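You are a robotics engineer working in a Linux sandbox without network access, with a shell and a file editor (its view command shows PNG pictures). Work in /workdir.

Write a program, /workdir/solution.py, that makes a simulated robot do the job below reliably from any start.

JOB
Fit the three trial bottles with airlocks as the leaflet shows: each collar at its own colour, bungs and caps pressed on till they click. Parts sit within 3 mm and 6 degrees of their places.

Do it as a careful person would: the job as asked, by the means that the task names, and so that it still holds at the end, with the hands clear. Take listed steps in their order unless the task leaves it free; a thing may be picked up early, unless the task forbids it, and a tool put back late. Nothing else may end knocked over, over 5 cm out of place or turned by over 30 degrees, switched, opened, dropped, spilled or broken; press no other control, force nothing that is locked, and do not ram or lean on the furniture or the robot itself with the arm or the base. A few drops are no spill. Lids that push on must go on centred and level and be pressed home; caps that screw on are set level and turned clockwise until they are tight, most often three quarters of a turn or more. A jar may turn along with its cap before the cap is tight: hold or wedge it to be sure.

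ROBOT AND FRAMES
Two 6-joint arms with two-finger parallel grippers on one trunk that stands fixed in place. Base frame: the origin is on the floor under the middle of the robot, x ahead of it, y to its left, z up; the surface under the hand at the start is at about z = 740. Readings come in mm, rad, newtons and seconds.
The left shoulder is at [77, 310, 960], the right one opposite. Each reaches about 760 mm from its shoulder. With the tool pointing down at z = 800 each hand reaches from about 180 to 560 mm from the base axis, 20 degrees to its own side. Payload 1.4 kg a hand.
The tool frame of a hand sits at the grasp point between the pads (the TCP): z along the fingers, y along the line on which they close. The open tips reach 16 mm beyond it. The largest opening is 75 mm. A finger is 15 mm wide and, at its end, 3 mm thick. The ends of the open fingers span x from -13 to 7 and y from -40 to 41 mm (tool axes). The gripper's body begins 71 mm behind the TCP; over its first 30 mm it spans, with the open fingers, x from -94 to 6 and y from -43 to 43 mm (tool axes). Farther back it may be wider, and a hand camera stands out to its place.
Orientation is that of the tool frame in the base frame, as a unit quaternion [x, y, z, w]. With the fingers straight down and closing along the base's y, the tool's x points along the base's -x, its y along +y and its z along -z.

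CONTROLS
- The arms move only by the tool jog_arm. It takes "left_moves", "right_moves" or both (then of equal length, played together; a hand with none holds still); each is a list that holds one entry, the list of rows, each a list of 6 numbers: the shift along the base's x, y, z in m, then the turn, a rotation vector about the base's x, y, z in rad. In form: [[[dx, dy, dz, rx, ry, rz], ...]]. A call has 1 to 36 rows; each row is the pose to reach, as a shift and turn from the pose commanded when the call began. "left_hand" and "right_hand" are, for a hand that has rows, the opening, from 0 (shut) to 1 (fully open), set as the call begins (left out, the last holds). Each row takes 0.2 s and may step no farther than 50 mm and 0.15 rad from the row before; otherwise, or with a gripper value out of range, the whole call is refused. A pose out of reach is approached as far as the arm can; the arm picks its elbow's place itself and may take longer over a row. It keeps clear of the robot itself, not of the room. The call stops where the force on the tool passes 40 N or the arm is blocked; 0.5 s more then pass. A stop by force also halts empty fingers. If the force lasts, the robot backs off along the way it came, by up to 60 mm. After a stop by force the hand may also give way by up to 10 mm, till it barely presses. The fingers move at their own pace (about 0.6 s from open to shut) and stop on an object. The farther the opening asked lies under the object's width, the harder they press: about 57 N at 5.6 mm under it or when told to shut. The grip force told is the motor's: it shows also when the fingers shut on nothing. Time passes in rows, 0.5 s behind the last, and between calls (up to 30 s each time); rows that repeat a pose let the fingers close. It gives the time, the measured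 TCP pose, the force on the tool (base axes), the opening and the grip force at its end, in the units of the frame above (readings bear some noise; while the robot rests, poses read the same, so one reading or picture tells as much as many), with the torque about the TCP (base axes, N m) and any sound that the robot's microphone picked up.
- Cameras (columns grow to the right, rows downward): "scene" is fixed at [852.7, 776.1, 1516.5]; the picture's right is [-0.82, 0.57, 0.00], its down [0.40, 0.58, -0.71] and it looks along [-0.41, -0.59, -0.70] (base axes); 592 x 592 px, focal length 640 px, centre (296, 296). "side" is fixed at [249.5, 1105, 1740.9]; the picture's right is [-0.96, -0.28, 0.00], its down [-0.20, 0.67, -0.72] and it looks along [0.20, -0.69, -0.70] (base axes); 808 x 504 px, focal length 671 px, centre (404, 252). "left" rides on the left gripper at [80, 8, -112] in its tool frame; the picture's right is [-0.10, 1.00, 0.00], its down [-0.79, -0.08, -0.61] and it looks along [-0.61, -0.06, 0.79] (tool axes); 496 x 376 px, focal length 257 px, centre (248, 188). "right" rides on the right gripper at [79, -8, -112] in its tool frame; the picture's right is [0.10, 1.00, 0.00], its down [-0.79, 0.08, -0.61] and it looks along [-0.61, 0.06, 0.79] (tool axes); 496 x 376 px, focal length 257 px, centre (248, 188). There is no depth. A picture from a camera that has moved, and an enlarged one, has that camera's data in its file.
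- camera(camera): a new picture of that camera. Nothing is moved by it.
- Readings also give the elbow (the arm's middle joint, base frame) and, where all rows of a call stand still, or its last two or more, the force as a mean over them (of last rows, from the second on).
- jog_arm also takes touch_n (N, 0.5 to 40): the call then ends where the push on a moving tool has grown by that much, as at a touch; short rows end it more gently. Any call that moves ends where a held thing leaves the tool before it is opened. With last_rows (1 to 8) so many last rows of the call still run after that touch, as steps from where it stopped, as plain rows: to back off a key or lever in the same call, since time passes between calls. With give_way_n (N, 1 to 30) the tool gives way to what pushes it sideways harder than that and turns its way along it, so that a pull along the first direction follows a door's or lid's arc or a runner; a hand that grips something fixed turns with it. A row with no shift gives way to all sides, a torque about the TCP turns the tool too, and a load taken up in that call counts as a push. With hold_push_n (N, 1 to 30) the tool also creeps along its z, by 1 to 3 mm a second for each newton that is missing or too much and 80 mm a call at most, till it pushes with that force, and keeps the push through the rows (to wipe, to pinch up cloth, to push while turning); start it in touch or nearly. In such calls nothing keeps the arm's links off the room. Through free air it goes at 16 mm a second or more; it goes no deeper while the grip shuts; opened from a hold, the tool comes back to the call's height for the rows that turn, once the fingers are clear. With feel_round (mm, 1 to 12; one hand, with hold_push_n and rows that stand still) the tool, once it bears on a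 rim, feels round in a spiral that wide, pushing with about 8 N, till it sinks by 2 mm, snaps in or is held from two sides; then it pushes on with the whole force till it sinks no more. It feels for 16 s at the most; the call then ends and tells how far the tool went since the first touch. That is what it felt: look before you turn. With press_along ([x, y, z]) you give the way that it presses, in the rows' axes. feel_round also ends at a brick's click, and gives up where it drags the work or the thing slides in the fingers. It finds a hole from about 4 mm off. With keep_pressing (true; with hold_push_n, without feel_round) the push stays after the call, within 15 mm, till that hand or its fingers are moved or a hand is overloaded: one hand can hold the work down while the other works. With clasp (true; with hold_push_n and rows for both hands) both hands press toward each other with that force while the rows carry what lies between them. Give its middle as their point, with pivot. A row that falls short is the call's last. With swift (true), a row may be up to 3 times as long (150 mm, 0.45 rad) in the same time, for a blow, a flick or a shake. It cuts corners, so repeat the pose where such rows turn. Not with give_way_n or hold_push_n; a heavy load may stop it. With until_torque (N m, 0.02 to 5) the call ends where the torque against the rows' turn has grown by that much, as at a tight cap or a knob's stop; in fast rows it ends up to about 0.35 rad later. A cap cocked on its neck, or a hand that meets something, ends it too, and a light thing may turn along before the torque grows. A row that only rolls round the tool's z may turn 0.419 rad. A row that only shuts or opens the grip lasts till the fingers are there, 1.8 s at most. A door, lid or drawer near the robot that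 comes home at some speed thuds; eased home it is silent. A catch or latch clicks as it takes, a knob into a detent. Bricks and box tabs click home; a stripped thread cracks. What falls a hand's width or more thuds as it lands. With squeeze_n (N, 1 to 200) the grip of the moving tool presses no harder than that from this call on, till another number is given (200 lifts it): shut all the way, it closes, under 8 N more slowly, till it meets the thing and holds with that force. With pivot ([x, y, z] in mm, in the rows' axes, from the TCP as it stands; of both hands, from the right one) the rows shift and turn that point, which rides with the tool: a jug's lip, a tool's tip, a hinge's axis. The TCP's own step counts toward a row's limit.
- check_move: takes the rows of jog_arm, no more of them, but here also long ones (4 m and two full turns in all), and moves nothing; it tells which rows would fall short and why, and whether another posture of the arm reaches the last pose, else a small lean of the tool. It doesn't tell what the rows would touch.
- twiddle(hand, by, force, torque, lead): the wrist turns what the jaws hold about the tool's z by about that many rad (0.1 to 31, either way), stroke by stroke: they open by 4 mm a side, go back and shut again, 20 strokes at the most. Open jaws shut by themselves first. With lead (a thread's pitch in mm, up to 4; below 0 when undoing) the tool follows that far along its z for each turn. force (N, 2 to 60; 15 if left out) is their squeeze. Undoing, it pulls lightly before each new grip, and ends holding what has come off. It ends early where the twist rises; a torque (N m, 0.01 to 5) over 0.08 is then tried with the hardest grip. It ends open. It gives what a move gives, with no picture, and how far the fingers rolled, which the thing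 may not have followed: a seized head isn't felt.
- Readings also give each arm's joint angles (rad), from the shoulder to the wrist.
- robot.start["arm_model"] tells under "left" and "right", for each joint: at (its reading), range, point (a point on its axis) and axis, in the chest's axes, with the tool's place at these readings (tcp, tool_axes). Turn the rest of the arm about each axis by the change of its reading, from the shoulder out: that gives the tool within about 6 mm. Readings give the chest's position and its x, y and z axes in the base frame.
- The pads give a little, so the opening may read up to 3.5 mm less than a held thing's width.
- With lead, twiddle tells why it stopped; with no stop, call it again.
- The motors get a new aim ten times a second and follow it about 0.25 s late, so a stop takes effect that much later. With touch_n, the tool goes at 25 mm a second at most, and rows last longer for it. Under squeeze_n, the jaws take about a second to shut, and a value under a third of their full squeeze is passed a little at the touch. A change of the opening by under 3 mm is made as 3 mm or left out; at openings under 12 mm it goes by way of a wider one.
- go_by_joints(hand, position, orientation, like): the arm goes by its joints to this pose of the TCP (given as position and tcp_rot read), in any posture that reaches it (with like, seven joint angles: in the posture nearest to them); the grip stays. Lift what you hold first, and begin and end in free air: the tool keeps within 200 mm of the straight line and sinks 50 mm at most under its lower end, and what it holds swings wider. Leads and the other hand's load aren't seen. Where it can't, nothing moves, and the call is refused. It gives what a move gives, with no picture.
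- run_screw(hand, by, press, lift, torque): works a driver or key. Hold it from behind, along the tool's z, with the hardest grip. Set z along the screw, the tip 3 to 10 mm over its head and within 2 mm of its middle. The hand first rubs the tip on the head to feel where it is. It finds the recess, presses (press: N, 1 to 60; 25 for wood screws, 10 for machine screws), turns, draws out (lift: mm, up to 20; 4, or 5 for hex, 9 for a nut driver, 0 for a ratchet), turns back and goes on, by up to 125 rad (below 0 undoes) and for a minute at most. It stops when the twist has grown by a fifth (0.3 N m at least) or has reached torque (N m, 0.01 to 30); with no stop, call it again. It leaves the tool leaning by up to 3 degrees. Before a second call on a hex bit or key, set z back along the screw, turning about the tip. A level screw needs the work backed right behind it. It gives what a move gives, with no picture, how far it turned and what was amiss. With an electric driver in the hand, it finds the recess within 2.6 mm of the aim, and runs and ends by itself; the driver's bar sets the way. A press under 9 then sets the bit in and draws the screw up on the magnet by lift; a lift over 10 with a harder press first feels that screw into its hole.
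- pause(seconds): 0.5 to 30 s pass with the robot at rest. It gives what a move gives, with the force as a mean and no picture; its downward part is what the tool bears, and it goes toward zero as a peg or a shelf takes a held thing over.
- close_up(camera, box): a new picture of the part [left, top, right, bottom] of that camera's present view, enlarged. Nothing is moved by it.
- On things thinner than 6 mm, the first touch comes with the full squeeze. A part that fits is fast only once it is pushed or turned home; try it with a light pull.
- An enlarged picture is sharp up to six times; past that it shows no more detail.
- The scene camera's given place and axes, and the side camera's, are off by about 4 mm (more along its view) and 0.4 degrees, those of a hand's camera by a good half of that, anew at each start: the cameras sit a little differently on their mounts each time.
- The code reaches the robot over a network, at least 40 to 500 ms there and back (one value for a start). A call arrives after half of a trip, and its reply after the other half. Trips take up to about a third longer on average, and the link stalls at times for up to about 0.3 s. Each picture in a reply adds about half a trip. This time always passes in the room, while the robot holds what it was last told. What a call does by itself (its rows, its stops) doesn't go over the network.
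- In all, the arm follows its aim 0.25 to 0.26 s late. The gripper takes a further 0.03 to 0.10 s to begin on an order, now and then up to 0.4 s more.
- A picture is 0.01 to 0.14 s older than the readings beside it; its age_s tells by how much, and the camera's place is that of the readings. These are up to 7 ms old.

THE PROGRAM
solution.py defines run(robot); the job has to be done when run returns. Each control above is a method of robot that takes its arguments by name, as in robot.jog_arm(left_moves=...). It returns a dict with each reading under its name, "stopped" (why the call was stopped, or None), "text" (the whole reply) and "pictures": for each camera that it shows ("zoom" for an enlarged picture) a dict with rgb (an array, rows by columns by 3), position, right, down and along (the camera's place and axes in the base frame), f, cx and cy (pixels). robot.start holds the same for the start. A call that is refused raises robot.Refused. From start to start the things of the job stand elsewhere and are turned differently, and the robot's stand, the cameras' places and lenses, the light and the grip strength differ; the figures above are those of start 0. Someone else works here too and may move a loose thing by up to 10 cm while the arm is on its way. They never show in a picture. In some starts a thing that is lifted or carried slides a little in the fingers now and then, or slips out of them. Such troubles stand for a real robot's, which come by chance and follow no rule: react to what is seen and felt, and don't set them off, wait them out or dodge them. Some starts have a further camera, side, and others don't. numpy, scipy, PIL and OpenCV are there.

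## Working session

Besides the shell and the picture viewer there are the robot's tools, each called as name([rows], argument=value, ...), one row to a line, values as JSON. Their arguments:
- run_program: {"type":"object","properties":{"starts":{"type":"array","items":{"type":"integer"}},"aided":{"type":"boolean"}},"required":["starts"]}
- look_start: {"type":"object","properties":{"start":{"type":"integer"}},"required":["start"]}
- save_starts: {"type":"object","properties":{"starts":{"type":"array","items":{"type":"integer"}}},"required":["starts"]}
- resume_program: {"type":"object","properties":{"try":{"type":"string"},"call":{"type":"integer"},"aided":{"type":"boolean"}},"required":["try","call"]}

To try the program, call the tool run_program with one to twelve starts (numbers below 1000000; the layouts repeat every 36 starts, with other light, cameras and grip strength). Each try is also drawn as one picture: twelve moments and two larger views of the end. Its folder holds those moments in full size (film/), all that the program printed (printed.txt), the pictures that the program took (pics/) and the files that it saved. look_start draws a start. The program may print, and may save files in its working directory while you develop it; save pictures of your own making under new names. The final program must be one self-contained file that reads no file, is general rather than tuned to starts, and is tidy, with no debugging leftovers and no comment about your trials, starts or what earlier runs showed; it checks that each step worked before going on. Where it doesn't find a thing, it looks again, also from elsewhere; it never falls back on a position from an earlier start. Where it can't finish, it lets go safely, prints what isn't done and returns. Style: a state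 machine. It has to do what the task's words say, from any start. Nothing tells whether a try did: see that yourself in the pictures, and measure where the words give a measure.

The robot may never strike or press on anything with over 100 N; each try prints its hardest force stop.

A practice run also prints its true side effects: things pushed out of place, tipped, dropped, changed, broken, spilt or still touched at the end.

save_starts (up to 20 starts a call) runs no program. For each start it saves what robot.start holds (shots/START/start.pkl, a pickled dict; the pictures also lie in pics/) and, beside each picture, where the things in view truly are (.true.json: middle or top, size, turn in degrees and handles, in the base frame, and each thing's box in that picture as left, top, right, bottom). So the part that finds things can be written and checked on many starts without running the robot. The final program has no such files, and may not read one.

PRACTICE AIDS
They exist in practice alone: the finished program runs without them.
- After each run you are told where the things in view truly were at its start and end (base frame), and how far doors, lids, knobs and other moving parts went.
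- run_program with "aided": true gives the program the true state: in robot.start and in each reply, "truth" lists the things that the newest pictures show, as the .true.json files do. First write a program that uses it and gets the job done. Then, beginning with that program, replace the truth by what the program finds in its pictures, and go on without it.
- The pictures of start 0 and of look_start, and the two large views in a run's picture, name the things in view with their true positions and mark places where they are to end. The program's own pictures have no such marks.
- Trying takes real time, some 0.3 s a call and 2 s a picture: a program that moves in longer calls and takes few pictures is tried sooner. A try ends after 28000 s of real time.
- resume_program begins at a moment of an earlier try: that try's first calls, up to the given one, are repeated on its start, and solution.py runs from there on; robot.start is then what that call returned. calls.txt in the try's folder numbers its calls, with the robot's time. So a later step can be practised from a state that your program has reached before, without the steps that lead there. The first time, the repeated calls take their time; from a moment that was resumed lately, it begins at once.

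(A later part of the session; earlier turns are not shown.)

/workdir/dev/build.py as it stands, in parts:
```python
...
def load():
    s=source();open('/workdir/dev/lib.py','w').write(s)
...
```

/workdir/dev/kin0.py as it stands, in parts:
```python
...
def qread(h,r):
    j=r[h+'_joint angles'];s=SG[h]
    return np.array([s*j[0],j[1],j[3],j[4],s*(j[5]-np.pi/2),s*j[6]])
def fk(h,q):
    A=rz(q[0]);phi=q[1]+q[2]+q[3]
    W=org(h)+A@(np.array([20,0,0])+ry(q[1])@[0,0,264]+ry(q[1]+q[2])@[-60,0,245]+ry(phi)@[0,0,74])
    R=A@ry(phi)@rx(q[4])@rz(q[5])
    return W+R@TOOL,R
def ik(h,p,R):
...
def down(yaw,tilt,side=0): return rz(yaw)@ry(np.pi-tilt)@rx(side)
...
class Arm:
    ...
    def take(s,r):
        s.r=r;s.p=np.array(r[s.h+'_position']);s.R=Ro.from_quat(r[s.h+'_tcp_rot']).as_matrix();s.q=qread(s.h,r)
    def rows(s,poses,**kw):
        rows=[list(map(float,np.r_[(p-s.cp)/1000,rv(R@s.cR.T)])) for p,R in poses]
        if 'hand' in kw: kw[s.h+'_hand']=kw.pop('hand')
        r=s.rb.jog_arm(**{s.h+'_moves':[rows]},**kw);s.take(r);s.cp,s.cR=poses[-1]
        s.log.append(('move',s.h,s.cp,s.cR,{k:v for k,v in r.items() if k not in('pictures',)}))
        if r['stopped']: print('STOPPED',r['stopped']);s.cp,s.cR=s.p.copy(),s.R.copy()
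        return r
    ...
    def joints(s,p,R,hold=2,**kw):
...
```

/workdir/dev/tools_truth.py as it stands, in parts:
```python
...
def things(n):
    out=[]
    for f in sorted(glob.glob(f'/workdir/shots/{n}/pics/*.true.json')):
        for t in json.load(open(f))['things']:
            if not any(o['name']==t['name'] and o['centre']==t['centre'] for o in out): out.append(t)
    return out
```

```bash
cd /workdir; cat src/30_vision.py; cat dev/kin0.py; cat dev/util.py; cat dev/build.py
```

```text
# ---------------------------------------------------------------------------------------------
# Pictures, and fitting solids to their edges
# ---------------------------------------------------------------------------------------------

def camera_pose(picture):
    axes = np.array([picture["right"], picture["down"], picture["along"]], float).T
    return shift(picture["position"]) @ turn(Rotation.from_matrix(axes).as_rotvec())


def sample(image, pixels):
    """Values of an image at pixel positions of any shape; zero outside it."""
    flat = (pixels.reshape(-1, 2) - 0.5).astype(np.float32)
    grid = np.pad(flat, ((0, 256 - len(flat) % 256), (0, 0))).reshape(-1, 256, 2)
    values = cv2.remap(image, grid, None, cv2.INTER_LINEAR)
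    return values.reshape((-1,) + image.shape[2:])[:len(flat)].reshape(
        pixels.shape[:-1] + image.shape[2:])


class View:
    """A picture, its camera's pose, how well that is known, and the robot's parts before it."""

    def __init__(self, picture, pose, doubt, screens=()):
        self.rgb, self.focal = picture["rgb"], picture["f"]
        self.centre = np.array([picture["cx"], picture["cy"]], float)
        self.size = np.array(self.rgb.shape[1::-1])
        self.pose, self.doubt, self.screens = pose, doubt, list(screens)

    @property
    def eye(self):
        return self.pose[:3, 3]

    def project(self, points):
        local = (points - self.eye) @ self.pose[:3, :3]
        return self.centre + self.focal * local[..., :2] / np.maximum(local[..., 2:], 1e-3)

    def ray(self, pixels):
        local = (np.asarray(pixels, float) - self.centre) / self.focal
        return unit(local @ self.pose[:3, :2].T + self.pose[:3, 2])

    def on_level(self, pixels, height):
        ray = self.ray(pixels)
        return self.eye + ray * (height - self.eye[2]) / np.minimum(ray[..., 2:], -1e-3)

    def scale(self, point):
        """Pixels per mm at a point."""
        return self.focal / max((point - self.eye) @ self.pose[:3, 2], 1.0)

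    def shows(self, points, others=(), border=3):
        pixels = self.project(points)
        shown = ((pixels > border) & (pixels < self.size - border)).all(-1)
        for thing in itertools.chain(self.screens, others):
            towards = thing.place - self.eye
            if (norm(np.cross(unit(points - self.eye), towards)) < thing.shape.bound).any():
                shown &= ~thing.hides(points, self.eye)
        return shown

    def outline(self, thing, step, others=()):
        """A thing's visible edges: their points, pixels and normals in the picture."""
        points, tangents = thing.edges(self.eye, step)
        shown = self.shows(points, others)
        points, pixels = points[shown], self.project(points[shown])
        along = unit(self.project(points + 0.1 * tangents[shown]) - pixels)
        return points, pixels, along[:, ::-1] * [-1, 1]

    @cached_property
    def smooth(self):
        return cv2.GaussianBlur(self.rgb.astype(np.float32), (0, 0), 0.9)

    @cached_property
    def tensor(self):
        """Colour gradient as (cos, sin) of its doubled angle times its square, and the square."""
        dx, dy = (cv2.Sobel(self.smooth, cv2.CV_32F, k, 1 - k, scale=1 / 8) for k in (1, 0))
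        return np.dstack([(dx * dx - dy * dy).sum(2), 2 * (dx * dy).sum(2),
                          (dx * dx + dy * dy).sum(2)])

    @cached_property
    def faint(self):
        """The squared gradient at which an edge begins to stand out from the grain."""
        return max(8 * float(np.percentile(self.tensor[::3, ::3, 2], 35)), 3.0)

    @cached_property
    def directions(self):
        """Edge direction as a doubled angle, of length 1 on clear edges and 0 on blank ground."""
        return self.tensor[..., :2] / (self.tensor[..., 2:] + self.faint)

    def find_edges(self, pixels, normals, reach):
        """How far along each normal the likeliest edge lies, and how clear it is (0 to 1)."""
        steps = np.linspace(-reach - 1, reach + 1, 4 * int(min(reach, 10)) + 9)
        tensor = sample(self.tensor, pixels[:, None] + steps[:, None] * normals[:, None])
        across = (tensor[..., :2] * doubled(normals)[:, None]).sum(2)
        strength = np.maximum(across + tensor[..., 2], 0) ** 0.5
        clear = np.clip(across / (tensor[..., 2] + self.faint), 0, 1)
        left, middle, right = strength[:, :-2], strength[:, 1:-1], strength[:, 2:]
        merit = ((middle > left) & (middle >= right)) * clear[:, 1:-1] * middle ** 0.3
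        merit = merit * np.exp(-(steps[1:-1] / reach) ** 2)
        best = (np.arange(len(pixels)), merit.argmax(1))
        bend = np.minimum(left[best] - 2 * middle[best] + right[best], -1e-6)
        fine = np.clip((left[best] - right[best]) / (2 * bend), -1, 1) * (steps[1] - steps[0])
        return steps[1:-1][best[1]] + fine, clear[:, 1:-1][best] * (merit[best] > 0)


def doubled(normals):
    return np.stack([normals[..., 0] ** 2 - normals[..., 1] ** 2,
                     2 * normals[..., 0] * normals[..., 1]], -1)


@dataclass
class Fit:
    """A fitted thing: the share of its visible edges that were found, and the pose's information."""
    thing: Thing
    match: float
    seen: float
    information: np.ndarray


def fit(thing, views, spread, reaches, others=(), anchor=None):
    """Move a thing till its edges lie on those in the pictures.

    spread: how far its shift (mm) and turn (rad) may lie from the anchor, its present pose if
    none is given. reaches: how far to look for edges (mm), round by round. Each picture may
    slide by its doubt and swell a little, as camera poses and edge places are not exact.
    """
    anchor, pose = thing.pose if anchor is None else anchor, thing.pose
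    step = max(thing.shape.bound / 25, 1.0)
    prior = np.concatenate([spread] + [[v.doubt, v.doubt, 0.004] for v in views]) ** -2.0
    slack = np.zeros((len(views), 3))
    for reach in reaches:
        rows, gaps, weights, widths = [], [], [], []
        for k, view in enumerate(views):
            points, pixels, normals = view.outline(thing.at(pose), step, others)
            scale, middle = view.scale(pose[:3, 3]), view.project(pose[:3, 3])
            sliding = np.c_[normals * scale, ((pixels - middle) * normals).sum(1)]
            pixels = pixels + slack[k, :2] * scale + slack[k, 2] * (pixels - middle)
            window = max(reach * scale, 1.5)
            gap, clear = view.find_edges(pixels, normals, window)
            depth = (points - view.eye) @ view.pose[:3, 2]
            sight = ((pixels - view.centre) * normals).sum(1)
            push = np.c_[normals * view.focal, -sight] @ view.pose[:3, :3].T / depth[:, None]
            row = np.zeros((len(points), len(prior)))
            row[:, :6] = np.c_[push, np.cross(points - pose[:3, 3], push)]
            row[:, 6 + 3 * k:9 + 3 * k] = sliding
            noise = max(0.5, 0.15 * scale)
            rows.append(row / noise)
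            gaps.append(gap / noise)
            weights.append(clear)
            widths.append(np.full(len(points), max(0.4 * window / noise, 1.2)))
        rows, gaps, weights, widths = map(np.concatenate, (rows, gaps, weights, widths))
        state = np.r_[twist_between(anchor, pose), slack.ravel()]
        change = np.zeros(len(prior))
        for _ in range(4):
            trust = weights / (1 + ((gaps - rows @ change) / widths) ** 2) ** 2
            hessian = rows.T @ (rows * trust[:, None]) / 4 + np.diag(prior)
            change = np.linalg.solve(hessian, rows.T @ (trust * gaps) / 4 - prior * state)
        pose, slack = nudge(pose, change[:6]), slack + change[6:].reshape(-1, 3)
    found = np.sqrt(weights) * (abs(gaps - rows @ change) < 1.5)
    information = np.linalg.inv(np.linalg.inv(hessian)[:6, :6])
    return Fit(thing.at(pose), found.sum() / max(len(found), 1), len(found) * step, information)
import numpy as np, pickle, time
from scipy.spatial.transform import Rotation as Ro
def rx(a): c,s=np.cos(a),np.sin(a); return np.array([[1,0,0],[0,c,-s],[0,s,c]])
def ry(a): c,s=np.cos(a),np.sin(a); return np.array([[c,0,s],[0,1,0],[-s,0,c]])
def rz(a): c,s=np.cos(a),np.sin(a); return np.array([[c,-s,0],[s,c,0],[0,0,1]])
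SG={'left':-1,'right':1}
TOOL=np.array([44,0,166.3])
LO=np.array([-2.5,-1.536,0.035,-1.536,-1.536,-2.059]);HI=np.array([2.5,2.059,3.054,1.536,1.536,2.059])
def org(h): return np.array([60,-300.*SG[h],960])
def qread(h,r):
    j=r[h+'_joint angles'];s=SG[h]
    return np.array([s*j[0],j[1],j[3],j[4],s*(j[5]-np.pi/2),s*j[6]])
def fk(h,q):
    A=rz(q[0]);phi=q[1]+q[2]+q[3]
    W=org(h)+A@(np.array([20,0,0])+ry(q[1])@[0,0,264]+ry(q[1]+q[2])@[-60,0,245]+ry(phi)@[0,0,74])
    R=A@ry(phi)@rx(q[4])@rz(q[5])
    return W+R@TOOL,R
def ik(h,p,R):
    W=p-R@TOOL-org(h);az=np.arctan2(W[1],W[0]);M=rz(-az)@R
    b=np.arcsin(np.clip(-M[1,2],-1,1));phi=np.arctan2(M[0,2],M[2,2])%(2*np.pi);g=np.arctan2(M[1,0],M[1,1])
    u=np.hypot(W[0],W[1])-20-74*np.sin(phi);w=W[2]-74*np.cos(phi);L=np.hypot(60,245);d2=u*u+w*w
    c=(d2-264**2-L*L)/(2*264*L)
    if abs(c)>1: return None
    e=np.arccos(c);q2=np.arctan2(u,w)-np.arctan2(L*np.sin(e),264+L*np.cos(e));q3=e+np.arctan2(60,245)
    q=np.array([az,q2,q3,phi-q2-q3,b,g])
    return q if (q>=LO).all() and (q<=HI).all() else None
def down(yaw,tilt,side=0): return rz(yaw)@ry(np.pi-tilt)@rx(side)
def rv(R): return Ro.from_matrix(R).as_rotvec()
def rm(v): return Ro.from_rotvec(v).as_matrix()
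class Arm:
    def __init__(s,robot,h,log):
        s.rb=robot;s.h=h;s.log=log;s.take(robot.start);s.cp,s.cR=s.p.copy(),s.R.copy()
    def take(s,r):
        s.r=r;s.p=np.array(r[s.h+'_position']);s.R=Ro.from_quat(r[s.h+'_tcp_rot']).as_matrix();s.q=qread(s.h,r)
    def rows(s,poses,**kw):
        rows=[list(map(float,np.r_[(p-s.cp)/1000,rv(R@s.cR.T)])) for p,R in poses]
        if 'hand' in kw: kw[s.h+'_hand']=kw.pop('hand')
        r=s.rb.jog_arm(**{s.h+'_moves':[rows]},**kw);s.take(r);s.cp,s.cR=poses[-1]
        s.log.append(('move',s.h,s.cp,s.cR,{k:v for k,v in r.items() if k not in('pictures',)}))
        if r['stopped']: print('STOPPED',r['stopped']);s.cp,s.cR=s.p.copy(),s.R.copy()
        return r
    def line(s,p,R=None,step=30,astep=0.12,hold=0,**kw):
        R=s.cR if R is None else R;p=np.array(p,float);w=rv(R@s.cR.T);n=int(max(1,np.ceil(np.linalg.norm(p-s.cp)/step),np.ceil(np.linalg.norm(w)/astep)))
        ps=[(s.cp+(p-s.cp)*i/n,rm(w*i/n)@s.cR) for i in range(1,n+1)]+[(p,R)]*hold
        for i in range(0,len(ps),36): r=s.rows(ps[i:i+36],**kw)
        return r
    def joints(s,p,R,hold=2,**kw):
        q0=ik(s.h,s.cp,s.cR);q0=s.q if q0 is None else q0;q1=ik(s.h,np.array(p,float),R);n=1
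        while True:
            ps=[fk(s.h,q0+(q1-q0)*i/n) for i in range(n+1)]
            if all(np.linalg.norm(a[0]-b[0])<35 and np.linalg.norm(rv(a[1]@b[1].T))<0.13 for a,b in zip(ps,ps[1:])): break
            n+=1
        ps=ps[1:]+[ps[-1]]*hold
        for i in range(0,len(ps),36): r=s.rows(ps[i:i+36],**kw)
        return r
    def shot(s,box=None,cam=None):
        cam=cam or s.h
        p=s.rb.camera(camera=cam)['pictures'][cam] if box is None else s.rb.close_up(camera=cam,box=[int(b) for b in box])['pictures']['zoom']
        s.log.append(('pic',cam,p,s.q.copy(),s.p.copy(),s.R.copy()));return p
def proj(c,X):
    D=np.asarray(X,float)-c['position'];z=D@c['along']
    return np.stack([c['cx']+c['f']*(D@c['right'])/z,c['cy']+c['f']*(D@c['down'])/z],-1)
import sys,json,glob,pickle,numpy as np,cv2
sys.path.insert(0,'/workdir/dev')
from tools_montage import *
from tools_truth import *
np.set_printoptions(precision=2,suppress=True,linewidth=170)
def loadpic(f):
    c={k:(np.array(v) if isinstance(v,list) else v) for k,v in json.load(open(f[:-4]+'.json')).items()}
    c['rgb']=cv2.imread(f)[...,::-1].copy();return c
def proj(c,X):
    D=np.asarray(X,float)-c['position'];z=D@c['along']
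    return np.stack([c['cx']+c['f']*(D@c['right'])/z,c['cy']+c['f']*(D@c['down'])/z],-1)
def rectify(c,o,ex,ey,w,h,s):
    u,v=np.meshgrid((np.arange(int(w*s))+.5)/s-w/2,(np.arange(int(h*s))+.5)/s-h/2)
    P=proj(c,np.array(o)+u[...,None]*ex+v[...,None]*ey)-0.5
    return cv2.remap(c['rgb'],P[...,0].astype('f'),P[...,1].astype('f'),cv2.INTER_CUBIC)
def save(p,im): cv2.imwrite(p,im[...,::-1])
import glob,sys
def source(): return '\n\n'.join(open(f).read().rstrip('\n')+'\n' for f in sorted(glob.glob('/workdir/src/[0-9]*.py')))
def load():
    s=source();open('/workdir/dev/lib.py','w').write(s)
if __name__=='__main__':
    load()
    if len(sys.argv)>1: open('/workdir/solution.py','w').write(source())
```

```bash
cd /workdir; cat dev/tools_montage.py dev/tools_truth.py dev/prof.py dev/cal2.py dev/hand2.py; cat shots/0/pics/000_scene.true.json | head -c 2500; ls shots/0/pics
```

```text
import sys, pickle, numpy as np, cv2
def montage(ims, cols, path, scale=1.0, labels=None):
    ims=[cv2.resize(i,None,fx=scale,fy=scale,interpolation=cv2.INTER_AREA if scale<1 else cv2.INTER_CUBIC) if scale!=1 else i.copy() for i in ims]
    h=max(i.shape[0] for i in ims); w=max(i.shape[1] for i in ims)
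    rows=(len(ims)+cols-1)//cols
    out=np.zeros((rows*h,cols*w,3),np.uint8)
    for k,i in enumerate(ims):
        if i.ndim==2: i=np.dstack([i]*3)
        i=np.ascontiguousarray(i)
        if labels: cv2.putText(i,str(labels[k]),(4,16),cv2.FONT_HERSHEY_SIMPLEX,0.55,(0,255,0),2)
        out[(k//cols)*h:(k//cols)*h+i.shape[0],(k%cols)*w:(k%cols)*w+i.shape[1]]=i
    cv2.imwrite(path,out[...,::-1])
def load(n): return pickle.load(open(f'/workdir/shots/{n}/start.pkl','rb'))
import json,glob
def things(n):
    out=[]
    for f in sorted(glob.glob(f'/workdir/shots/{n}/pics/*.true.json')):
        for t in json.load(open(f))['things']:
            if not any(o['name']==t['name'] and o['centre']==t['centre'] for o in out): out.append(t)
    return out
from util import *
from lib import *
import kin0
PR={
'bung':[(4.75,0),(9.3,0),(10.8,2.5),(10.8,14),(16.2,14),(17,14.8),(17,24.2),(16.2,25),(6.2,25),(4.75,23)],
'bell':[(8,0),(10.5,0),(10.5,24.7),(9.7,25.5),(0,25.5),(0,23.5),(8,23.5)],
'body':[(0,0),(3.3,0),(4.4,1.5),(4.4,20),(16,20),(16,63),(14,63),(14,23),(6,23),(6,51),(0,51)],
'cap':[(16.5,0),(18.5,0),(18.5,10),(17.5,11),(0,11),(0,9),(16.5,9)],
'collar':[(16,0),(21,0),(21,10.2),(20.2,11),(17,11),(16,10)],
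'bottle':[(0,0),(24,0),(26,2),(26,72),(25,76),(21,79),(14,81),(14,94),(15,95),(15,99),(14,100),(11.5,100),(11,99),(11,80),(0,80)]}
CAL={(6,'left'):[0.19,0.55,-0.2,3.72,0.51,3.68,12.39,-0.99,-1.38],(6,'right'):[-0.85,0.1,0.13,-0.84,-0.63,3.33,-7.97,4.09,2.68],(0,'left'):[-0.06,-0.26,0.66,1.42,1.04,-1.8,9.43,5.19,-1.07],(0,'right'):[-0.55,0.08,-0.81,5.53,0.56,1.83,10.96,-1.59,-9.07]}
def T_(p,R): T=np.eye(4);T[:3,:3]=R;T[:3,3]=p;return T
def draw(v,th,others=(),s=2,im=None,col=(0,255,0)):
    if im is None: im=cv2.resize(v.rgb,None,fx=s,fy=s,interpolation=cv2.INTER_CUBIC)
    for u in v.outline(th,1.0,others)[1]: cv2.circle(im,(int(u[0]*s),int(u[1]*s)),1,col,-1)
    return im
def crop(im,u,r,out=300): return cv2.resize(cv2.getRectSubPix(im,(int(2*r),int(2*r)),(float(u[0]),float(u[1]))),(out,out),interpolation=cv2.INTER_AREA)
if __name__=='__main__':
  data=[]
  for n in (6,0):
    log=pickle.load(open(f'/workdir/runs/006_start{n}/log.pkl','rb'))
    for i,l in enumerate(log):
        if l[0]!='part' or 'stand' in l[3]['name']: continue
        t=l[3];kind=t['name'].split()[-1];P=camera_pose(l[2])
        if l[1] in('left','right'):
            x=np.array(CAL[n,l[1]]);q=log[i-1][3];A=T_(*kin0.fk(l[1],q));B=shift(x[6:])@T_(*kin0.fk(l[1],q+x[:6]*DEG));P=B@inverse(A)@P
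        v=View(l[2],P,3.0);sh=Lathe(PR[kind],kind=='body');best=None
        for hd in (np.radians(t['yaw']+np.array([90,-90])) if 0 else np.arange(0,6.28,.2) if t['tilt'] else [0]):
            th=Thing(kind,sh,leaning(t['centre'],hd,t['tilt']*DEG));_,u,nn=v.outline(th,2)
            if len(u)<10: continue
            g=np.arange(-14,14.1,.5)*v.scale(th.place);G=np.stack(np.meshgrid(g,g),-1).reshape(-1,1,2)
            sc=(sample(v.directions,u+G)*doubled(nn)).sum(2).mean(1);k=sc.argmax()
            if best is None or sc[k]>best[0]: best=(sc[k],th,G[k,0])
        if best is None: continue
        sc,th,d=best;p=th.place+v.pose[:3,:2]@d/v.scale(th.place);th=th.at(shift(p-th.place)@th.pose)
        F=fit(th,[v],np.array([2,2,2]+[.1 if t['tilt'] else .005]*3),[2,2,1.5,1,1,.7,.5])
        data.append((kind,v,F,t,l[1],n,i))
  pickle.dump(data,open('/workdir/tmp/prof.pkl','wb'))
  D=sorted([d for d in data if d[4] in('left','right')],key=lambda d:d[0])
  montage([crop(draw(v,F.thing),v.project(F.thing.place)*2,F.thing.shape.bound*v.scale(F.thing.place)*2.3) for k,v,F,*_ in D],6,'/workdir/tmp/a.png',1,['%s %.2f'%(d[0],d[2].match) for d in D])
from fit0 import *
from scipy.optimize import least_squares
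out=pickle.load(open('/workdir/tmp/cal2.pkl','rb'))
def grav(q):
    phi=q[1]+q[2]+q[3]
    u2=264*np.sin(q[1]);u3=(ry(q[1]+q[2])@[-60,0,245])[0];R=ry(phi)@rx(q[4]);u4=74*np.sin(phi)+R[0,2]*70
    t4=u4/150;t3=(u3*1.6+u4)/450;t2=(u2*2.8+u3*1.6+u4)/900;t5=np.cos(phi)*np.sin(q[4])
    return np.array([0,t2,t3,t4,t5,0])
def run(name,terms,show=False):
  print('--',name)
  for (n,h),E in out.items():
    D=[d for d in E if d[8]>.58]
    def f(x):
        r=[];k=9
        for _,q,p,R,C0,R0,C,Rc,_,S,RS,mv,H in D:
            Q=Rc@R0.T;pt=C+Q@(p-C0);dq=x[:6].copy();k=9;Rt=np.eye(3);pt2=np.zeros(3);Rb=np.eye(3)
            qc=ik(h,mv[2],mv[3]);err=qc-q
            if 'g' in terms: dq[1:5]+=x[k:k+4]*grav(q)[1:5];k+=4
            if 'b' in terms: dq+=x[k:k+6]*np.sign(err);k+=6
            if 's' in terms: dq+=x[k:k+6]*(q-[0,.5,1.4,.8,0,0]);k+=6
            if 'R' in terms: Rb=rm([x[k],x[k+1],0]);k+=2
            if 'T' in terms: Rt=rm([x[k],x[k+1],0]);k+=2
            if 't' in terms: pt2=x[k:k+3]*100;k+=3
            p0,R0_=fk(h,q);p1,R1=fk(h,q+dq);p1=p1+R1@pt2;R1=R1@Rt;p1=org(h)+Rb@(p1-org(h));R1=Rb@R1
            pm=p+p1-p0+x[6:9];Rm=R1@R0_.T@R
            r+=[*(pm-pt),*(rv(Rm@(Q@R).T)*200)]
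        return np.r_[r,x[:6]*5,x[6:9]*.05,x[9:]*10]
    N=9+4*('g' in terms)+6*('b' in terms)+6*('s' in terms)+2*('R' in terms)+2*('T' in terms)+3*('t' in terms)
    s=least_squares(f,np.zeros(N),loss='soft_l1');r=s.fun[:-N].reshape(-1,6)*[1,1,1,.286,.286,.286]
    print(n,h,len(D),'rms',r.std(0),'off',np.degrees(s.x[:6]),s.x[6:9],np.degrees(s.x[9:]))
for t in ('','g','b','s','R','T','t','gb','gbt','gbRt'): run(t,t)
from fit0 import *
log=pickle.load(open('/workdir/runs/007_start0/log.pkl','rb'))
own=[l for l in log if l[0]=='own'];ims=[]
for i in (0,2,4,5,7,9):
    l=own[i];print(l[1],l[2]);im=l[4]['rgb'];ims.append((255*(im/255)**.55).astype('uint8'))
for i in (0,2,4): ims.append((255*(own[i][3]['rgb']/255)**.55).astype('uint8'))
montage(ims,3,'/workdir/tmp/a.png',1.2)
{"time_s": 0.0, "things": [{"name": "trial bottle stand", "centre": [524.0, 170.0, 755.0], "size": [256.0, 88.0, 30.0], "yaw": -30.0, "tilt": 0, "foot_top_z": [740.0, 770.0], "box": [164, 307, 332, 370]}, {"name": "amber bottle", "centre": [606.0, 539.0, 800.0], "size": [52.0, 52.0, 100.0], "yaw": -34.0, "tilt": 0, "foot_top_z": [750.0, 850.0], "box": [330, 506, 378, 579]}, {"name": "red collar", "centre": [528.0, 461.0, 755.0], "size": [42.0, 42.0, 11.0], "yaw": -32.0, "tilt": 0, "foot_top_z": [750.0, 761.0], "box": [345, 459, 377, 491]}, {"name": "airlock body", "centre": [661.0, -193.0, 771.0], "size": [32.0, 32.0, 63.0], "yaw": 138.0, "tilt": 0, "foot_top_z": [740.0, 803.0], "box": [65, 222, 89, 256]}, {"name": "airlock bell", "centre": [534.0, -158.0, 763.0], "size": [21.0, 21.0, 26.0], "yaw": 35.0, "tilt": 0, "foot_top_z": [750.0, 775.0], "box": [145, 222, 158, 239]}, {"name": "amber bottle", "centre": [622.0, 439.0, 800.0], "size": [52.0, 52.0, 100.0], "yaw": -164.0, "tilt": 0, "foot_top_z": [750.0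, 850.0], "box": [272, 449, 315, 520]}, {"name": "yellow collar", "centre": [530.0, 361.0, 755.0], "size": [42.0, 42.0, 11.0], "yaw": -175.0, "tilt": 0, "foot_top_z": [750.0, 761.0], "box": [301, 409, 331, 437]}, {"name": "airlock body", "centre": [629.0, -77.0, 771.0], "size": [32.0, 32.0, 63.0], "yaw": 98.0, "tilt": 0, "foot_top_z": [740.0, 803.0], "box": [108, 250, 131, 285]}, {"name": "airlock bell", "centre": [496.0, -207.0, 763.0], "size": [21.0, 21.0, 26.0], "yaw": -63.0, "tilt": 0, "foot_top_z": [750.0, 775.0], "box": [152, 202, 165, 219]}, {"name": "amber bottle", "centre": [632.0, 346.0, 800.0], "size": [52.0, 52.0, 100.0], "yaw": -5.0, "tilt": 0, "foot_top_z": [750.0, 850.0], "box": [225, 400, 267, 469]}, {"name": "green collar", "centre": [498.0, 537.0, 755.0], "size": [42.0, 42.0, 11.0], "yaw": -88.0, "tilt": 0, "foot_top_z": [750.0, 761.0], "box": [400, 490, 435, 524]}, {"name": "airlock body", "centre": [437.0, -117.0, 781.0], "size": [32.0, 32.0, 63.0], "yaw": -131.0, "tilt": 0, "foot_top_z": [750.0, 813.0], "box": [197, 197, 216, 229]}, {"name": "airlock bell", "centre": [652.0, 8.0, 753.0], "size": [21.0, 21.0, 26.0], "yaw": 117.0, "tilt": 0, "foot_top_z": [740.0, 765.0], "box": [123, 302, 139, 322]}, {"name": "bung", "centre": [347.0, 552.0, 756.0], "size": [34.0, 34.0, 25.0], "yaw": 90.0, "tilt": 90, "foot_top_z": [732.0, 780.0], "box": [497, 441, 525, 467]}, {"name": "airlock cap", "centre": [432.0, -26.0, 755.0], "size": [38.0, 38.0, 000_left.json
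000_left.png
000_left.true.json
000_right.json
000_right.png
000_right.true.json
000_scene.json
000_scene.png
000_scene.true.json
000_side.json
000_side.png
000_side.true.json
```

View /workdir/start0/pics/000_scene.png

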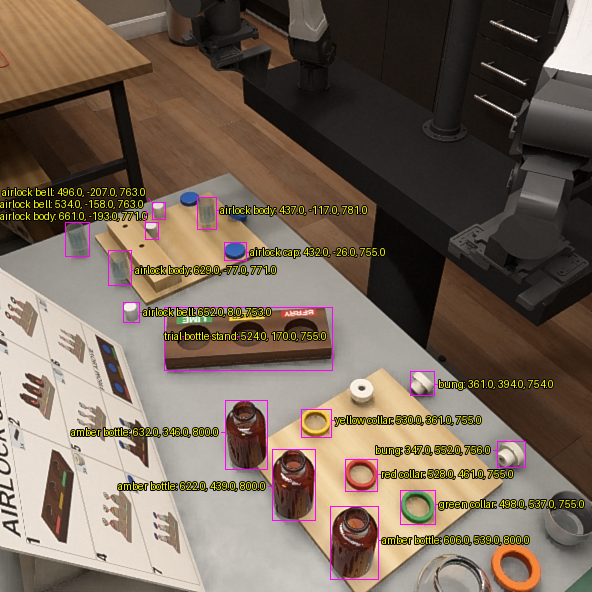

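```bash
cd /workdir; cat > /tmp/l.py <<'E'
import sys;sys.path.insert(0,'/workdir/dev')
from util import *
for n in range(36):
    T=things(n);s=''
    for k in ('stand','bottle','collar','bung','body','bell','cap'):
        s+=' '+k[:4]+':'+' '.join('%d,%d%s'%(t['centre'][0],t['centre'][1],('/%d'%t['yaw'] if k=='stand' else ('t%d'%t['tilt'] if t['tilt'] else '')+('z%d'%t['centre'][2] if (k=='bottle' and t['tilt'] not in (0,90)) or (k=='body' and t['centre'][2]>783) else ''))) for t in T if t['name'].split()[-1]==k)
    print(n,s)
E
python3 /tmp/l.py
```

```text
0  stan:524,170/-30 bott:606,539 622,439 632,346 coll:528,461 530,361 498,537 bung:347,552t90 361,394t62 body:661,-193 629,-77 437,-117 bell:534,-158 496,-207 652,8 cap:432,-26
1  stan:591,207/-83 bott:611,591 646,494 651,401 coll:526,486 503,393 494,588 bung:407,579 346,482 body:533,-168 434,-192t67 509,-34t90 bell:654,-122 347,62 647,-163 cap:346,12
2  stan:476,153/43 bott:547,499 622,431 662,329t74z777 coll:498,405 477,315 481,484 bung:357,536 381,420 body:581,-243 614,105t90 592,-79 bell:296,-9 608,-150 304,-196 cap:317,-71t17
3  stan:521,99/-123 bott:690,494t90 596,387 571,304 coll:502,355 504,282 510,451 bung:348,514 355,388 body:617,-205 454,-104 612,-290 bell:604,-93 577,-149 296,-110t88 cap:348,-64t1
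4  stan:359,217/-36 bott:571,526 488,495 511,391 coll:403,495 388,379 387,608 bung:318,608 302,468 body:261,61 446,-149 491,129t90 bell:379,-36 390,35 573,-156 cap:332,-5
5  stan:433,77/155 bott:542,435 549,350 526,262 coll:445,335 453,274 394,453 bung:323,410 338,331 body:471,-311 452,-95 368,-343 bell:600,-324 305,-205 624,-129 cap:343,-112t27
6  stan:535,137/-162 bott:738,511t90 596,431 686,311t90 coll:524,467 504,339 509,562 bung:446,566 457,439 body:417,9 501,26t90 447,-107 bell:507,-110 662,-47t88 660,-147 cap:428,-45
7  stan:473,154/-78 bott:613,531 648,450 623,341 coll:532,464 514,377 541,551 bung:429,536 442,464 body:515,-179 667,-225 677,-178 bell:449,-17 445,-129 654,-31 cap:359,-55
8  stan:430,192/145 bott:721,587t90 691,481t90 684,329t46z791 coll:480,490 494,362 553,527 bung:416,519 395,442 body:583,-115z785 509,-143 459,-241 bell:649,-92t88 433,-172 416,11 cap:428,-45
9  stan:430,143/-80 bott:700,539t90 662,454 711,354t65z783 coll:474,474 536,347 547,540 bung:421,547 369,423t62 body:449,-107 507,-79t90 523,-173 bell:661,-94t88 645,19t90 649,-195 cap:349,-33
10  stan:492,185/38 bott:571,593 566,479 588,413 coll:503,495 503,415 503,575 bung:349,531 447,471 body:498,-194 487,-35 662,-188 bell:353,-63 669,-107 445,12 cap:361,16t18
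11  stan:446,125/157 bott:590,487 567,407 589,221t90 coll:482,399 488,306 475,479 bung:404,492 297,430 body:470,-44 555,-42 472,-251 bell:548,-294 301,-259 622,-83 cap:334,-105
12  stan:526,257/-136 bott:620,639 607,544 591,449 coll:532,563 509,464 522,624 bung:387,662 379,528 body:385,69 708,-15t90 541,-34 bell:555,116t90 477,106 359,-104 cap:462,-12
13  stan:415,99/153 bott:632,500t90 490,408 609,325t90 coll:422,390 427,310 394,457 bung:310,460 283,397 body:478,-88 485,-293 396,-98 bell:410,-29t88 439,-299t88 290,-186t88 cap:337,-106
14  stan:490,206/-77 bott:512,589 497,507 588,421t90 coll:412,511 401,401 420,578 bung:247,592 307,538 body:421,3 320,-194 258,-18 bell:387,-172 566,-138 480,-190t88 cap:319,-51
15  stan:464,110/170 bott:531,495 557,418 564,336 coll:438,407 474,301 466,491 bung:311,516 292,408 body:582,-280 468,-261 487,-100t90 bell:640,-117t88 578,-21t88 288,-150 cap:437,-64
16  stan:369,53/-176 bott:552,493 507,411 567,277t90 coll:372,395 399,325 379,489 bung:288,469 269,385 body:571,-156t90 427,-35t90 425,-281 bell:278,-88t88 454,-89 249,-36 cap:395,-100
17  stan:584,118/107 bott:594,478 592,396 589,314 coll:479,393 504,318 426,518 bung:407,451 338,420 body:498,-273 420,-161 359,-191 bell:507,-142 355,-121 517,-41t88 cap:379,-66t21
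18  stan:508,168/-86 bott:572,558 492,432 605,351t90 coll:377,448 412,386 373,561 bung:297,500 297,445 body:502,13t56 313,-6 573,-161 bell:244,1 548,-86 268,-206t88 cap:338,-86
19  stan:415,107/162 bott:553,435 503,351 502,273 coll:424,352 418,268 410,434 bung:344,559t180 247,406 body:636,-163t90 332,-100 572,-294t90 bell:421,-68 577,-154 378,-139 cap:258,-141
20  stan:375,130/167 bott:536,495 510,404 510,288 coll:415,401 388,277t27 363,500 bung:240,509 269,409 body:543,-38 260,-295 485,-37 bell:582,-161 404,-243 330,-77 cap:254,-129
21  stan:519,103/27 bott:646,487 560,376 667,376 coll:490,381 455,273 483,464 bung:378,534t61 415,401 body:707,-268t90 535,-239 626,-102 bell:432,-198 540,-190 661,-201 cap:379,-82t31
22  stan:522,112/13 bott:550,505 591,388 624,279 coll:506,392 482,302 463,523t22 bung:335,419 427,397 body:654,-287 406,-242 561,-232 bell:576,-178 346,-202 463,-268 cap:411,-51t25
23  stan:448,159/-18 bott:517,556 534,463 574,381 coll:452,459 453,365 453,525 bung:305,571 288,480 body:597,-90 491,-34 599,-225 bell:307,-85 607,-26 311,-203t88 cap:429,-43
24  stan:404,201/-168 bott:682,540t90 698,434t90 591,272t90 coll:547,468 506,388 486,539 bung:366,545 351,451 body:483,-243 286,-188 469,-212t90 bell:624,-201 547,-260t88 418,-153 cap:290,-21
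25  stan:528,249/-178 bott:572,554 665,531 687,377t90 coll:525,455 450,436 487,558 bung:348,565t61 411,499 body:444,-156 666,-99 659,18t90 bell:539,-173 651,-40 376,55 cap:343,-8
26  stan:402,113/-172 bott:516,451 537,341 449,328 coll:383,369 365,291 411,488t30 bung:332,496 291,418 body:586,-99t90 592,-165t90 247,-73 bell:445,-210 395,-223 329,-34t88 cap:278,-135t21
27  stan:502,170/-174 bott:616,596 620,457 694,373t90 coll:522,489 488,366t24 542,607 bung:339,546 449,446 body:436,-113t90 667,-17 622,-173 bell:530,59 324,-139t88 641,-96t88 cap:443,54
28  stan:481,199/21 bott:582,608 661,511t90 560,414 coll:483,524 462,433 457,593 bung:346,618 405,533 body:449,83t90 314,-112 293,62 bell:572,-16 491,-72 620,-3 cap:412,2
29  stan:372,260/122 bott:606,630t90 504,550 508,468 coll:419,546 442,462 450,635 bung:299,681t62 244,595 body:612,74t90 406,32t90 407,-93 bell:571,-112 551,-36 263,25 cap:315,75
30  stan:427,286/150 bott:589,730t90 562,525 488,463 coll:403,545 403,465 454,628 bung:310,660 307,601 body:490,-143 407,-33t90 288,-82 bell:423,-142 568,20 519,-22 cap:360,-1
31  stan:527,59/-159 bott:569,489 547,345 679,312t67z782 coll:472,400 471,320 485,469 bung:333,512t62 353,342 body:674,-208 719,-127t90 412,-235 bell:451,-44t88 551,-283 566,-74 cap:506,-117
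32  stan:513,154/-166 bott:648,510 627,420 714,312t90 coll:507,383 517,303 490,470 bung:384,446 402,365 body:507,-240t90 398,-38 666,-123 bell:333,-103 349,-149 506,-74 cap:428,-95
33  stan:290,218/165 bott:380,594 534,478t90 527,426t62z785 coll:320,502 326,432 302,609 bung:182,534t63 227,456 body:500,-179 520,-60 396,-8 bell:435,-182 203,-17 492,23 cap:329,-41
34  stan:431,209/-128 bott:585,617t90 564,497 629,422t90 coll:402,502 409,422 394,581 bung:298,605 302,483 body:581,-70 632,-30 590,-153 bell:621,30 303,43 625,-77 cap:421,-2
35  stan:360,199/166 bott:557,531t90 414,480 469,370t9z793 coll:331,498 314,420 414,574 bung:223,616 229,549 body:539,7t90 504,-89 284,21 bell:353,5 512,-162t88 374,-165 cap:190,-6
```

```bash
cd /workdir/dev; cat > play.py <<'E'
from util import *
from kin0 import *
import matplotlib
E
python3 -c "import matplotlib; print(matplotlib.__version__)"; cat > play.py <<'E'
from util import *
from kin0 import *
for f in ('006_start6','006_start0'):
  log=pickle.load(open(f'/workdir/runs/{f}/log.pkl','rb'))
  for h in ('left',):
    M=[l for l in log if l[0]=='move' and l[1]==h];prev=None
    print(f,h,len(M))
    for l in M[:26]:
        qc=ik(h,l[2],l[3]);q=qread(h,l[4])
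        if qc is None: continue
        if prev is not None:
            print(np.round(np.degrees(qc-prev)).astype(int),np.degrees(qc-q),np.degrees(q).round().astype(int),l[4][h+'_force'])
        prev=qc
E
python3 play.py; cat ../solution.py | head -60
```

```text
006_start6 left 33
[  5  41 -49  27  -4 -49] [-0.05 -0.    0.28 -0.12 -0.79 -0.38] [-33  45  61  66 -27 -52] [-9.7, 4.9, -1.8]
[ 10 -31  60 -58  15  12] [-0.13 -0.37  0.4  -0.95  0.45  0.28] [-23  14 121   9 -13 -41] [5.2, -3.5, -1.5]
[-16  23 -61  66 -14  16] [-0.03  0.27 -0.18  0.29 -0.6   0.6 ] [-38  37  61  73 -25 -26] [-4.1, 4.5, -1.7]
[ 28  -9  28 -33  40  32] [ 0.21 -0.22  0.05 -0.39  0.89  0.66] [-10  28  89  41  14   6] [8.8, -2.1, -0.6]
[-29 -26  29 -10 -40 -13] [-0.04 -0.39  0.28 -0.67 -0.54 -0.39] [-39   3 117  31 -25  -6] [4.8, -4.2, 1.0]
[ 48  32 -48  42  62  99] [-0.01  0.34 -0.05  0.5   0.88  0.69] [ 9 34 69 72 36 92] [-3.9, -1.3, 0.0]
[ -17  -15   16  -18  -25 -108] [-0.05 -0.2  -0.11 -0.08 -0.44 -0.29] [ -9  20  86  55  12 -16] [-0.7, 0.5, -1.6]
[12 -7 14 -8 17 45] [ 0.02 -0.2  -0.06 -0.24  0.68  0.55] [  4  13 100  47  29  29] [7.0, 0.5, 0.6]
[-24  22 -23   4 -28  -9] [ 0.19  0.38 -0.52  0.58 -0.56 -0.27] [-21  34  77  50   1  21] [-7.6, 3.1, -2.2]
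[ 8 -6 12 -5 17 53] [ 0.01 -0.07 -0.4   0.04  0.47  0.63] [-12  28  89  46  18  73] [3.1, -1.4, -0.7]
[  -1  -17   10    0  -14 -125] [-0.19 -0.22 -0.04 -0.31 -0.46 -0.39] [-13  11  99  46   5 -51] [7.1, -0.5, 1.7]
[-20  26 -33  20 -29   4] [-0.02  0.18 -0.06  0.06 -0.81  0.38] [-34  37  66  66 -24 -48] [-7.4, 6.6, -3.1]
[ 32 -18  18  -5  42 -15] [ 0.06 -0.27  0.13 -0.48  0.81 -0.23] [ -2  20  84  61  17 -63] [5.7, 0.5, 0.3]
[ -9 -15  38 -43  -4  89] [-0.06 -0.19  0.04 -0.49 -0.22  0.7 ] [-10   5 122  18  14  25] [5.9, 0.1, 0.1]
[-29   6 -16  23 -44 -96] [ 0.22  0.13 -0.12  0.36 -0.4  -0.34] [-40  10 106  41 -29 -70] [-3.8, 5.9, -0.6]
[ 20  43 -65  34  30  79] [-0.07  0.35 -0.3   0.43  0.3   0.39] [-19  53  41  75   0   8] [-12.7, 4.3, -1.7]
[ 19 -38  49 -19  24  53] [ 0.35 -0.27 -0.   -0.25  1.01  0.72] [-1 16 91 57 23 60] [7.5, -0.1, 1.4]
[ -25   15   -3  -15  -41 -110] [-0.12  0.12  0.15 -0.3  -0.8  -0.48] [-25  30  87  42 -16 -48] [-7.7, 4.7, -0.4]
[ 28  -6 -16  31  42  65] [ 0.01 -0.26 -0.04  0.32  0.52  0.5 ] [ 3 25 71 72 24 16] [-2.0, -0.1, -3.4]
[ -5   3  19 -25   7  63] [ 0.1   0.49 -0.53 -0.05  0.9   0.6 ] [-2 27 91 47 31 79] [-5.0, 0.0, 2.0]
[-25  -3   7 -13 -37 -29] [ 0.07 -0.19 -0.17 -0.24 -0.59 -0.22] [-27  25  97  34  -5  50] [7.5, -2.6, -0.2]
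[  11   12  -22   21    2 -123] [ 0.13  0.18 -0.03  0.36  0.45 -0.18] [-16  36  75  55  -4 -72] [-8.5, 2.1, -1.7]
[  1 -10 -13  22   8  76] [ 0.09 -0.43  0.08  0.15  0.44  0.33] [-15  26  62  77   4   4] [-0.5, -0.4, -2.3]
[ 45 -21  41  -5  -5  26] [ 0.13  0.08 -0.22 -0.02 -0.3   0.64] [ 30   5 103  72   0  29] [5.2, 2.4, 1.6]
[-23  -5  33 -69 -20 -58] [-0.19 -0.16  0.26 -0.79 -0.81 -0.38] [  7   0 135   4 -20 -28] [5.4, 0.9, -0.5]
006_start0 left 34
[  6  40 -45  23  -4 -49] [ 0.33 -0.22  0.74 -0.32 -0.48 -0.21] [-30  40  69  62 -27 -53] [-7.4, 5.4, -2.6]
[ 10 -29  56 -55  15  12] [ 0.35  0.01 -0.23 -0.71  0.71  0.66] [-20  10 126   8 -13 -42] [5.6, -2.4, -0.3]
[-16  22 -57  64 -14  15] [-0.17  0.42 -0.45  0.86 -0.73  0.41] [-36  32  69  70 -25 -27] [-6.8, 5.9, -3.1]
[ 29  -9  27 -32  41  34] [-0.02 -0.32 -0.13 -0.17  0.78  0.8 ] [-6 24 95 39 14  6] [8.2, -1.0, 0.4]
[-31 -25  26  -8 -40 -15] [-0.24  0.19 -0.07 -0.33 -1.04 -0.79] [-37  -2 122  31 -25  -7] [4.1, -2.4, 0.1]
[ 50  32 -46  40  63 102] [-0.1   0.59 -0.84  0.94  0.87  0.85] [13 30 77 71 36 93] [-8.3, -3.4, -1.6]
[ -18  -16   16  -18  -25 -109] [-0.2  -0.07 -0.58  0.15 -0.54 -0.6 ] [ -5  15  92  54  13 -15] [-1.6, 0.6, -2.5]
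[ -9  34 -44  24 -16 -36] [-0.2   0.16 -0.25  0.59 -0.73 -0.67] [-14  49  47  78  -3 -51] [-11.4, 3.3, -3.0]
[ 23 -40  57 -31  34  82] [-0.04 -0.3   0.56 -0.68  0.69  0.62] [  8   9 104  47  29  30] [7.6, 1.3, 2.1]
[-26  21 -20   1 -29 -10] [-0.03  0.05  0.47  0.2  -0.58 -0.51] [-17  30  84  47   1  21] [-8.4, 3.0, -1.3]
[ -6  16 -34  30  -6  23] [-0.25 -0.59  1.22 -0.22 -0.52  0.39] [-23  47  48  78  -5  43] [-10.1, 5.4, -2.6]
[ 14 -22  45 -34  24  30] [-0.32 -0.49  0.04 -0.27  0.46  0.17] [-8 24 95 44 18 74] [3.5, -0.6, -0.3]
[  -1  -17    9    2  -14 -125] [-0.21 -0.28  0.44  0.21 -0.43 -0.75] [ -9   7 103  45   5 -50] [3.6, -1.1, 0.0]
[-21  26 -30  18 -29   3] [-0.05  0.26  0.05  0.41 -0.53  0.44] [-31  32  74  63 -24 -49] [-3.2, 2.0, -0.2]
[ 33 -17  15  -4  43 -14] [ 0.16 -0.18  0.58 -1.07  1.06 -0.32] [  2  16  89  61  17 -62] [7.0, 0.7, 2.1]
[ -9 -15  37 -42  -4  88] [ 0.02 -0.27  0.09 -0.46 -0.46  0.66] [ -7   1 126  18  15  26] [6.6, 0.1, 0.8]
[-31   6 -16  23 -45 -98] [-0.04  0.45 -0.24  0.48 -0.7  -0.6 ] [-37   6 111  41 -29 -71] [-3.4, 4.3, -1.6]
[ 21  39 -55  28  30  80] [-0.01  0.26  0.01  0.21  0.53  0.42] [-16  46  55  69   0   8] [-11.1, 3.6, -2.4]
[ 20 -35  40 -13  24  54] [ 0.02  0.02 -0.04 -0.62  0.65  0.81] [ 4 11 96 56 24 61] [6.7, 0.4, 2.0]
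[ -26   15   -2  -16  -42 -111] [-0.12  0.1   0.22 -0.77 -0.67 -0.67] [-22  26  94  40 -17 -49] [-3.2, 2.2, 1.6]
[ 29  -6 -17  32  42  67] [-0.02 -0.33  0.16  0.54  0.75  0.88] [ 7 21 77 71 24 17] [6.1, 0.9, 0.4]
[ -5   3  18 -25   7  63] [ 0.03  0.08  0.28 -0.67  0.73  0.68] [ 2 23 96 47 31 80] [-1.8, 0.3, 1.7]
[-26  -3   7 -14 -38 -30] [-0.04  0.21 -0.47 -0.13 -0.76 -0.61] [-24  20 104  32  -5  50] [6.3, -2.8, 0.2]
[ 55 -15  -1  40   5 -19] [ 0.34 -0.5   0.32  0.47  0.78 -0.24] [ 31   6 102  72  -1  31] [5.0, 3.9, 1.7]
[ -9  22 -17 -41  -5 -59] [ 0.16 -0.1   1.03 -1.47 -0.31 -0.5 ] [ 22  28  84  33  -6 -28] [-7.1, -3.5, -1.3]
import sys; sys.path.insert(0,'/workdir/dev')
from kin0 import *
np.set_printoptions(precision=1,suppress=True,linewidth=200,floatmode='fixed')
def run(robot):
    out=open('out.txt','w');log=[];A=Arm(robot,'left',log);h='left'
    def err(p,R): return '%s%s'%(A.p-p,np.degrees(rv(A.R@R.T)))
    for p,R in (([420,200,900.],down(-.25,.3)),([600,100,900.],down(-.35,.7)),([330,130,880.],down(.2,.2))):
        p=np.array(p);q=ik(h,p,R);print('POSE',p,np.degrees(q),file=out)
        for mode in ('pause','iter','dither1','dither2','dither3'):
            A.joints(p+[-30,30,50],rz(.2)@R,hold=0);A.joints(p,R,hold=2);s=[err(p,R)]
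            if mode=='pause':
                for i in range(3): A.take(robot.pause(seconds=1.5));s.append(err(p,R))
            if mode=='iter':
                for i in range(6): A.line(A.cp+(p-A.p),R@A.R.T@A.cR,hold=1);s.append(err(p,R))
            if mode[:6]=='dither':
                amp=np.radians([.3,.6,.9,.9,.8,.9]);rep={'1':1,'2':2,'3':1}[mode[6]];n={'1':10,'2':8,'3':20}[mode[6]];k={'1':2,'2':1.3,'3':2}[mode[6]]
                sg=np.array([1,1,-1,1,1,1])
                ps=[fk(h,q+sg*amp*k*(1-i/n)*(-1)**i) for i in range(n) for _ in range(rep)]+[(p,R)]
                A.rows(ps);s.append(err(p,R));s.append(str(np.degrees(A.q-q)))
                A.line(p,R,hold=2);s.append(err(p,R))
                A.line(p-[0,0,10],R,step=2.5);s.append('dn'+err(p-[0,0,10],R))
                A.line(p-[0,0,20],R,step=2.5);s.append('dn'+err(p-[0,0,20],R))
            print(mode,' | '.join(s),file=out)
    out.close()Traceback (most recent call last):
  File "<string>", line 1, in <module>
    import matplotlib; print(matplotlib.__version__)
    ^^^^^^^^^^^^^^^^^
ModuleNotFoundError: No module named 'matplotlib'
```

```bash
cd /workdir; cat > solution.py <<'E'
import sys; sys.path.insert(0,'/workdir/dev')
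from kin0 import *
def run(robot):
    log=[];res=[]
    for h,p,R in (('left',[420,200,930.],down(-.25,.3)),('left',[600,100,930.],down(-.35,.8)),('right',[450,-150,930.],down(.5,.4))):
        A=Arm(robot,h,log)
        if h=='left' and res: A.take(last);A.cp,A.cR=lc
        p=np.array(p);q=ik(h,p,R);A.joints(p,R,hold=2)
        amp=np.radians([.6,1.,1.,1.3,1.4,1.3])*[1,1,-1,1,1,1]
        tri=np.r_[np.linspace(0,1,6),np.linspace(1,-1,15)[1:],np.linspace(-1,1,15)[1:]]
        out=[]
        for t in tri:
            A.rows([fk(h,q+amp*t)]);out.append((q+amp*t,A.q.copy(),A.p.copy(),A.R.copy(),A.r[h+'_force']))
        res.append(out);last=A.r;lc=(A.cp,A.cR)
        if len(res)==2: A.joints([300,400,1000],down(0,0))
    pickle.dump(res,open('res.pkl','wb'))
E
```

```text
(no output)
```

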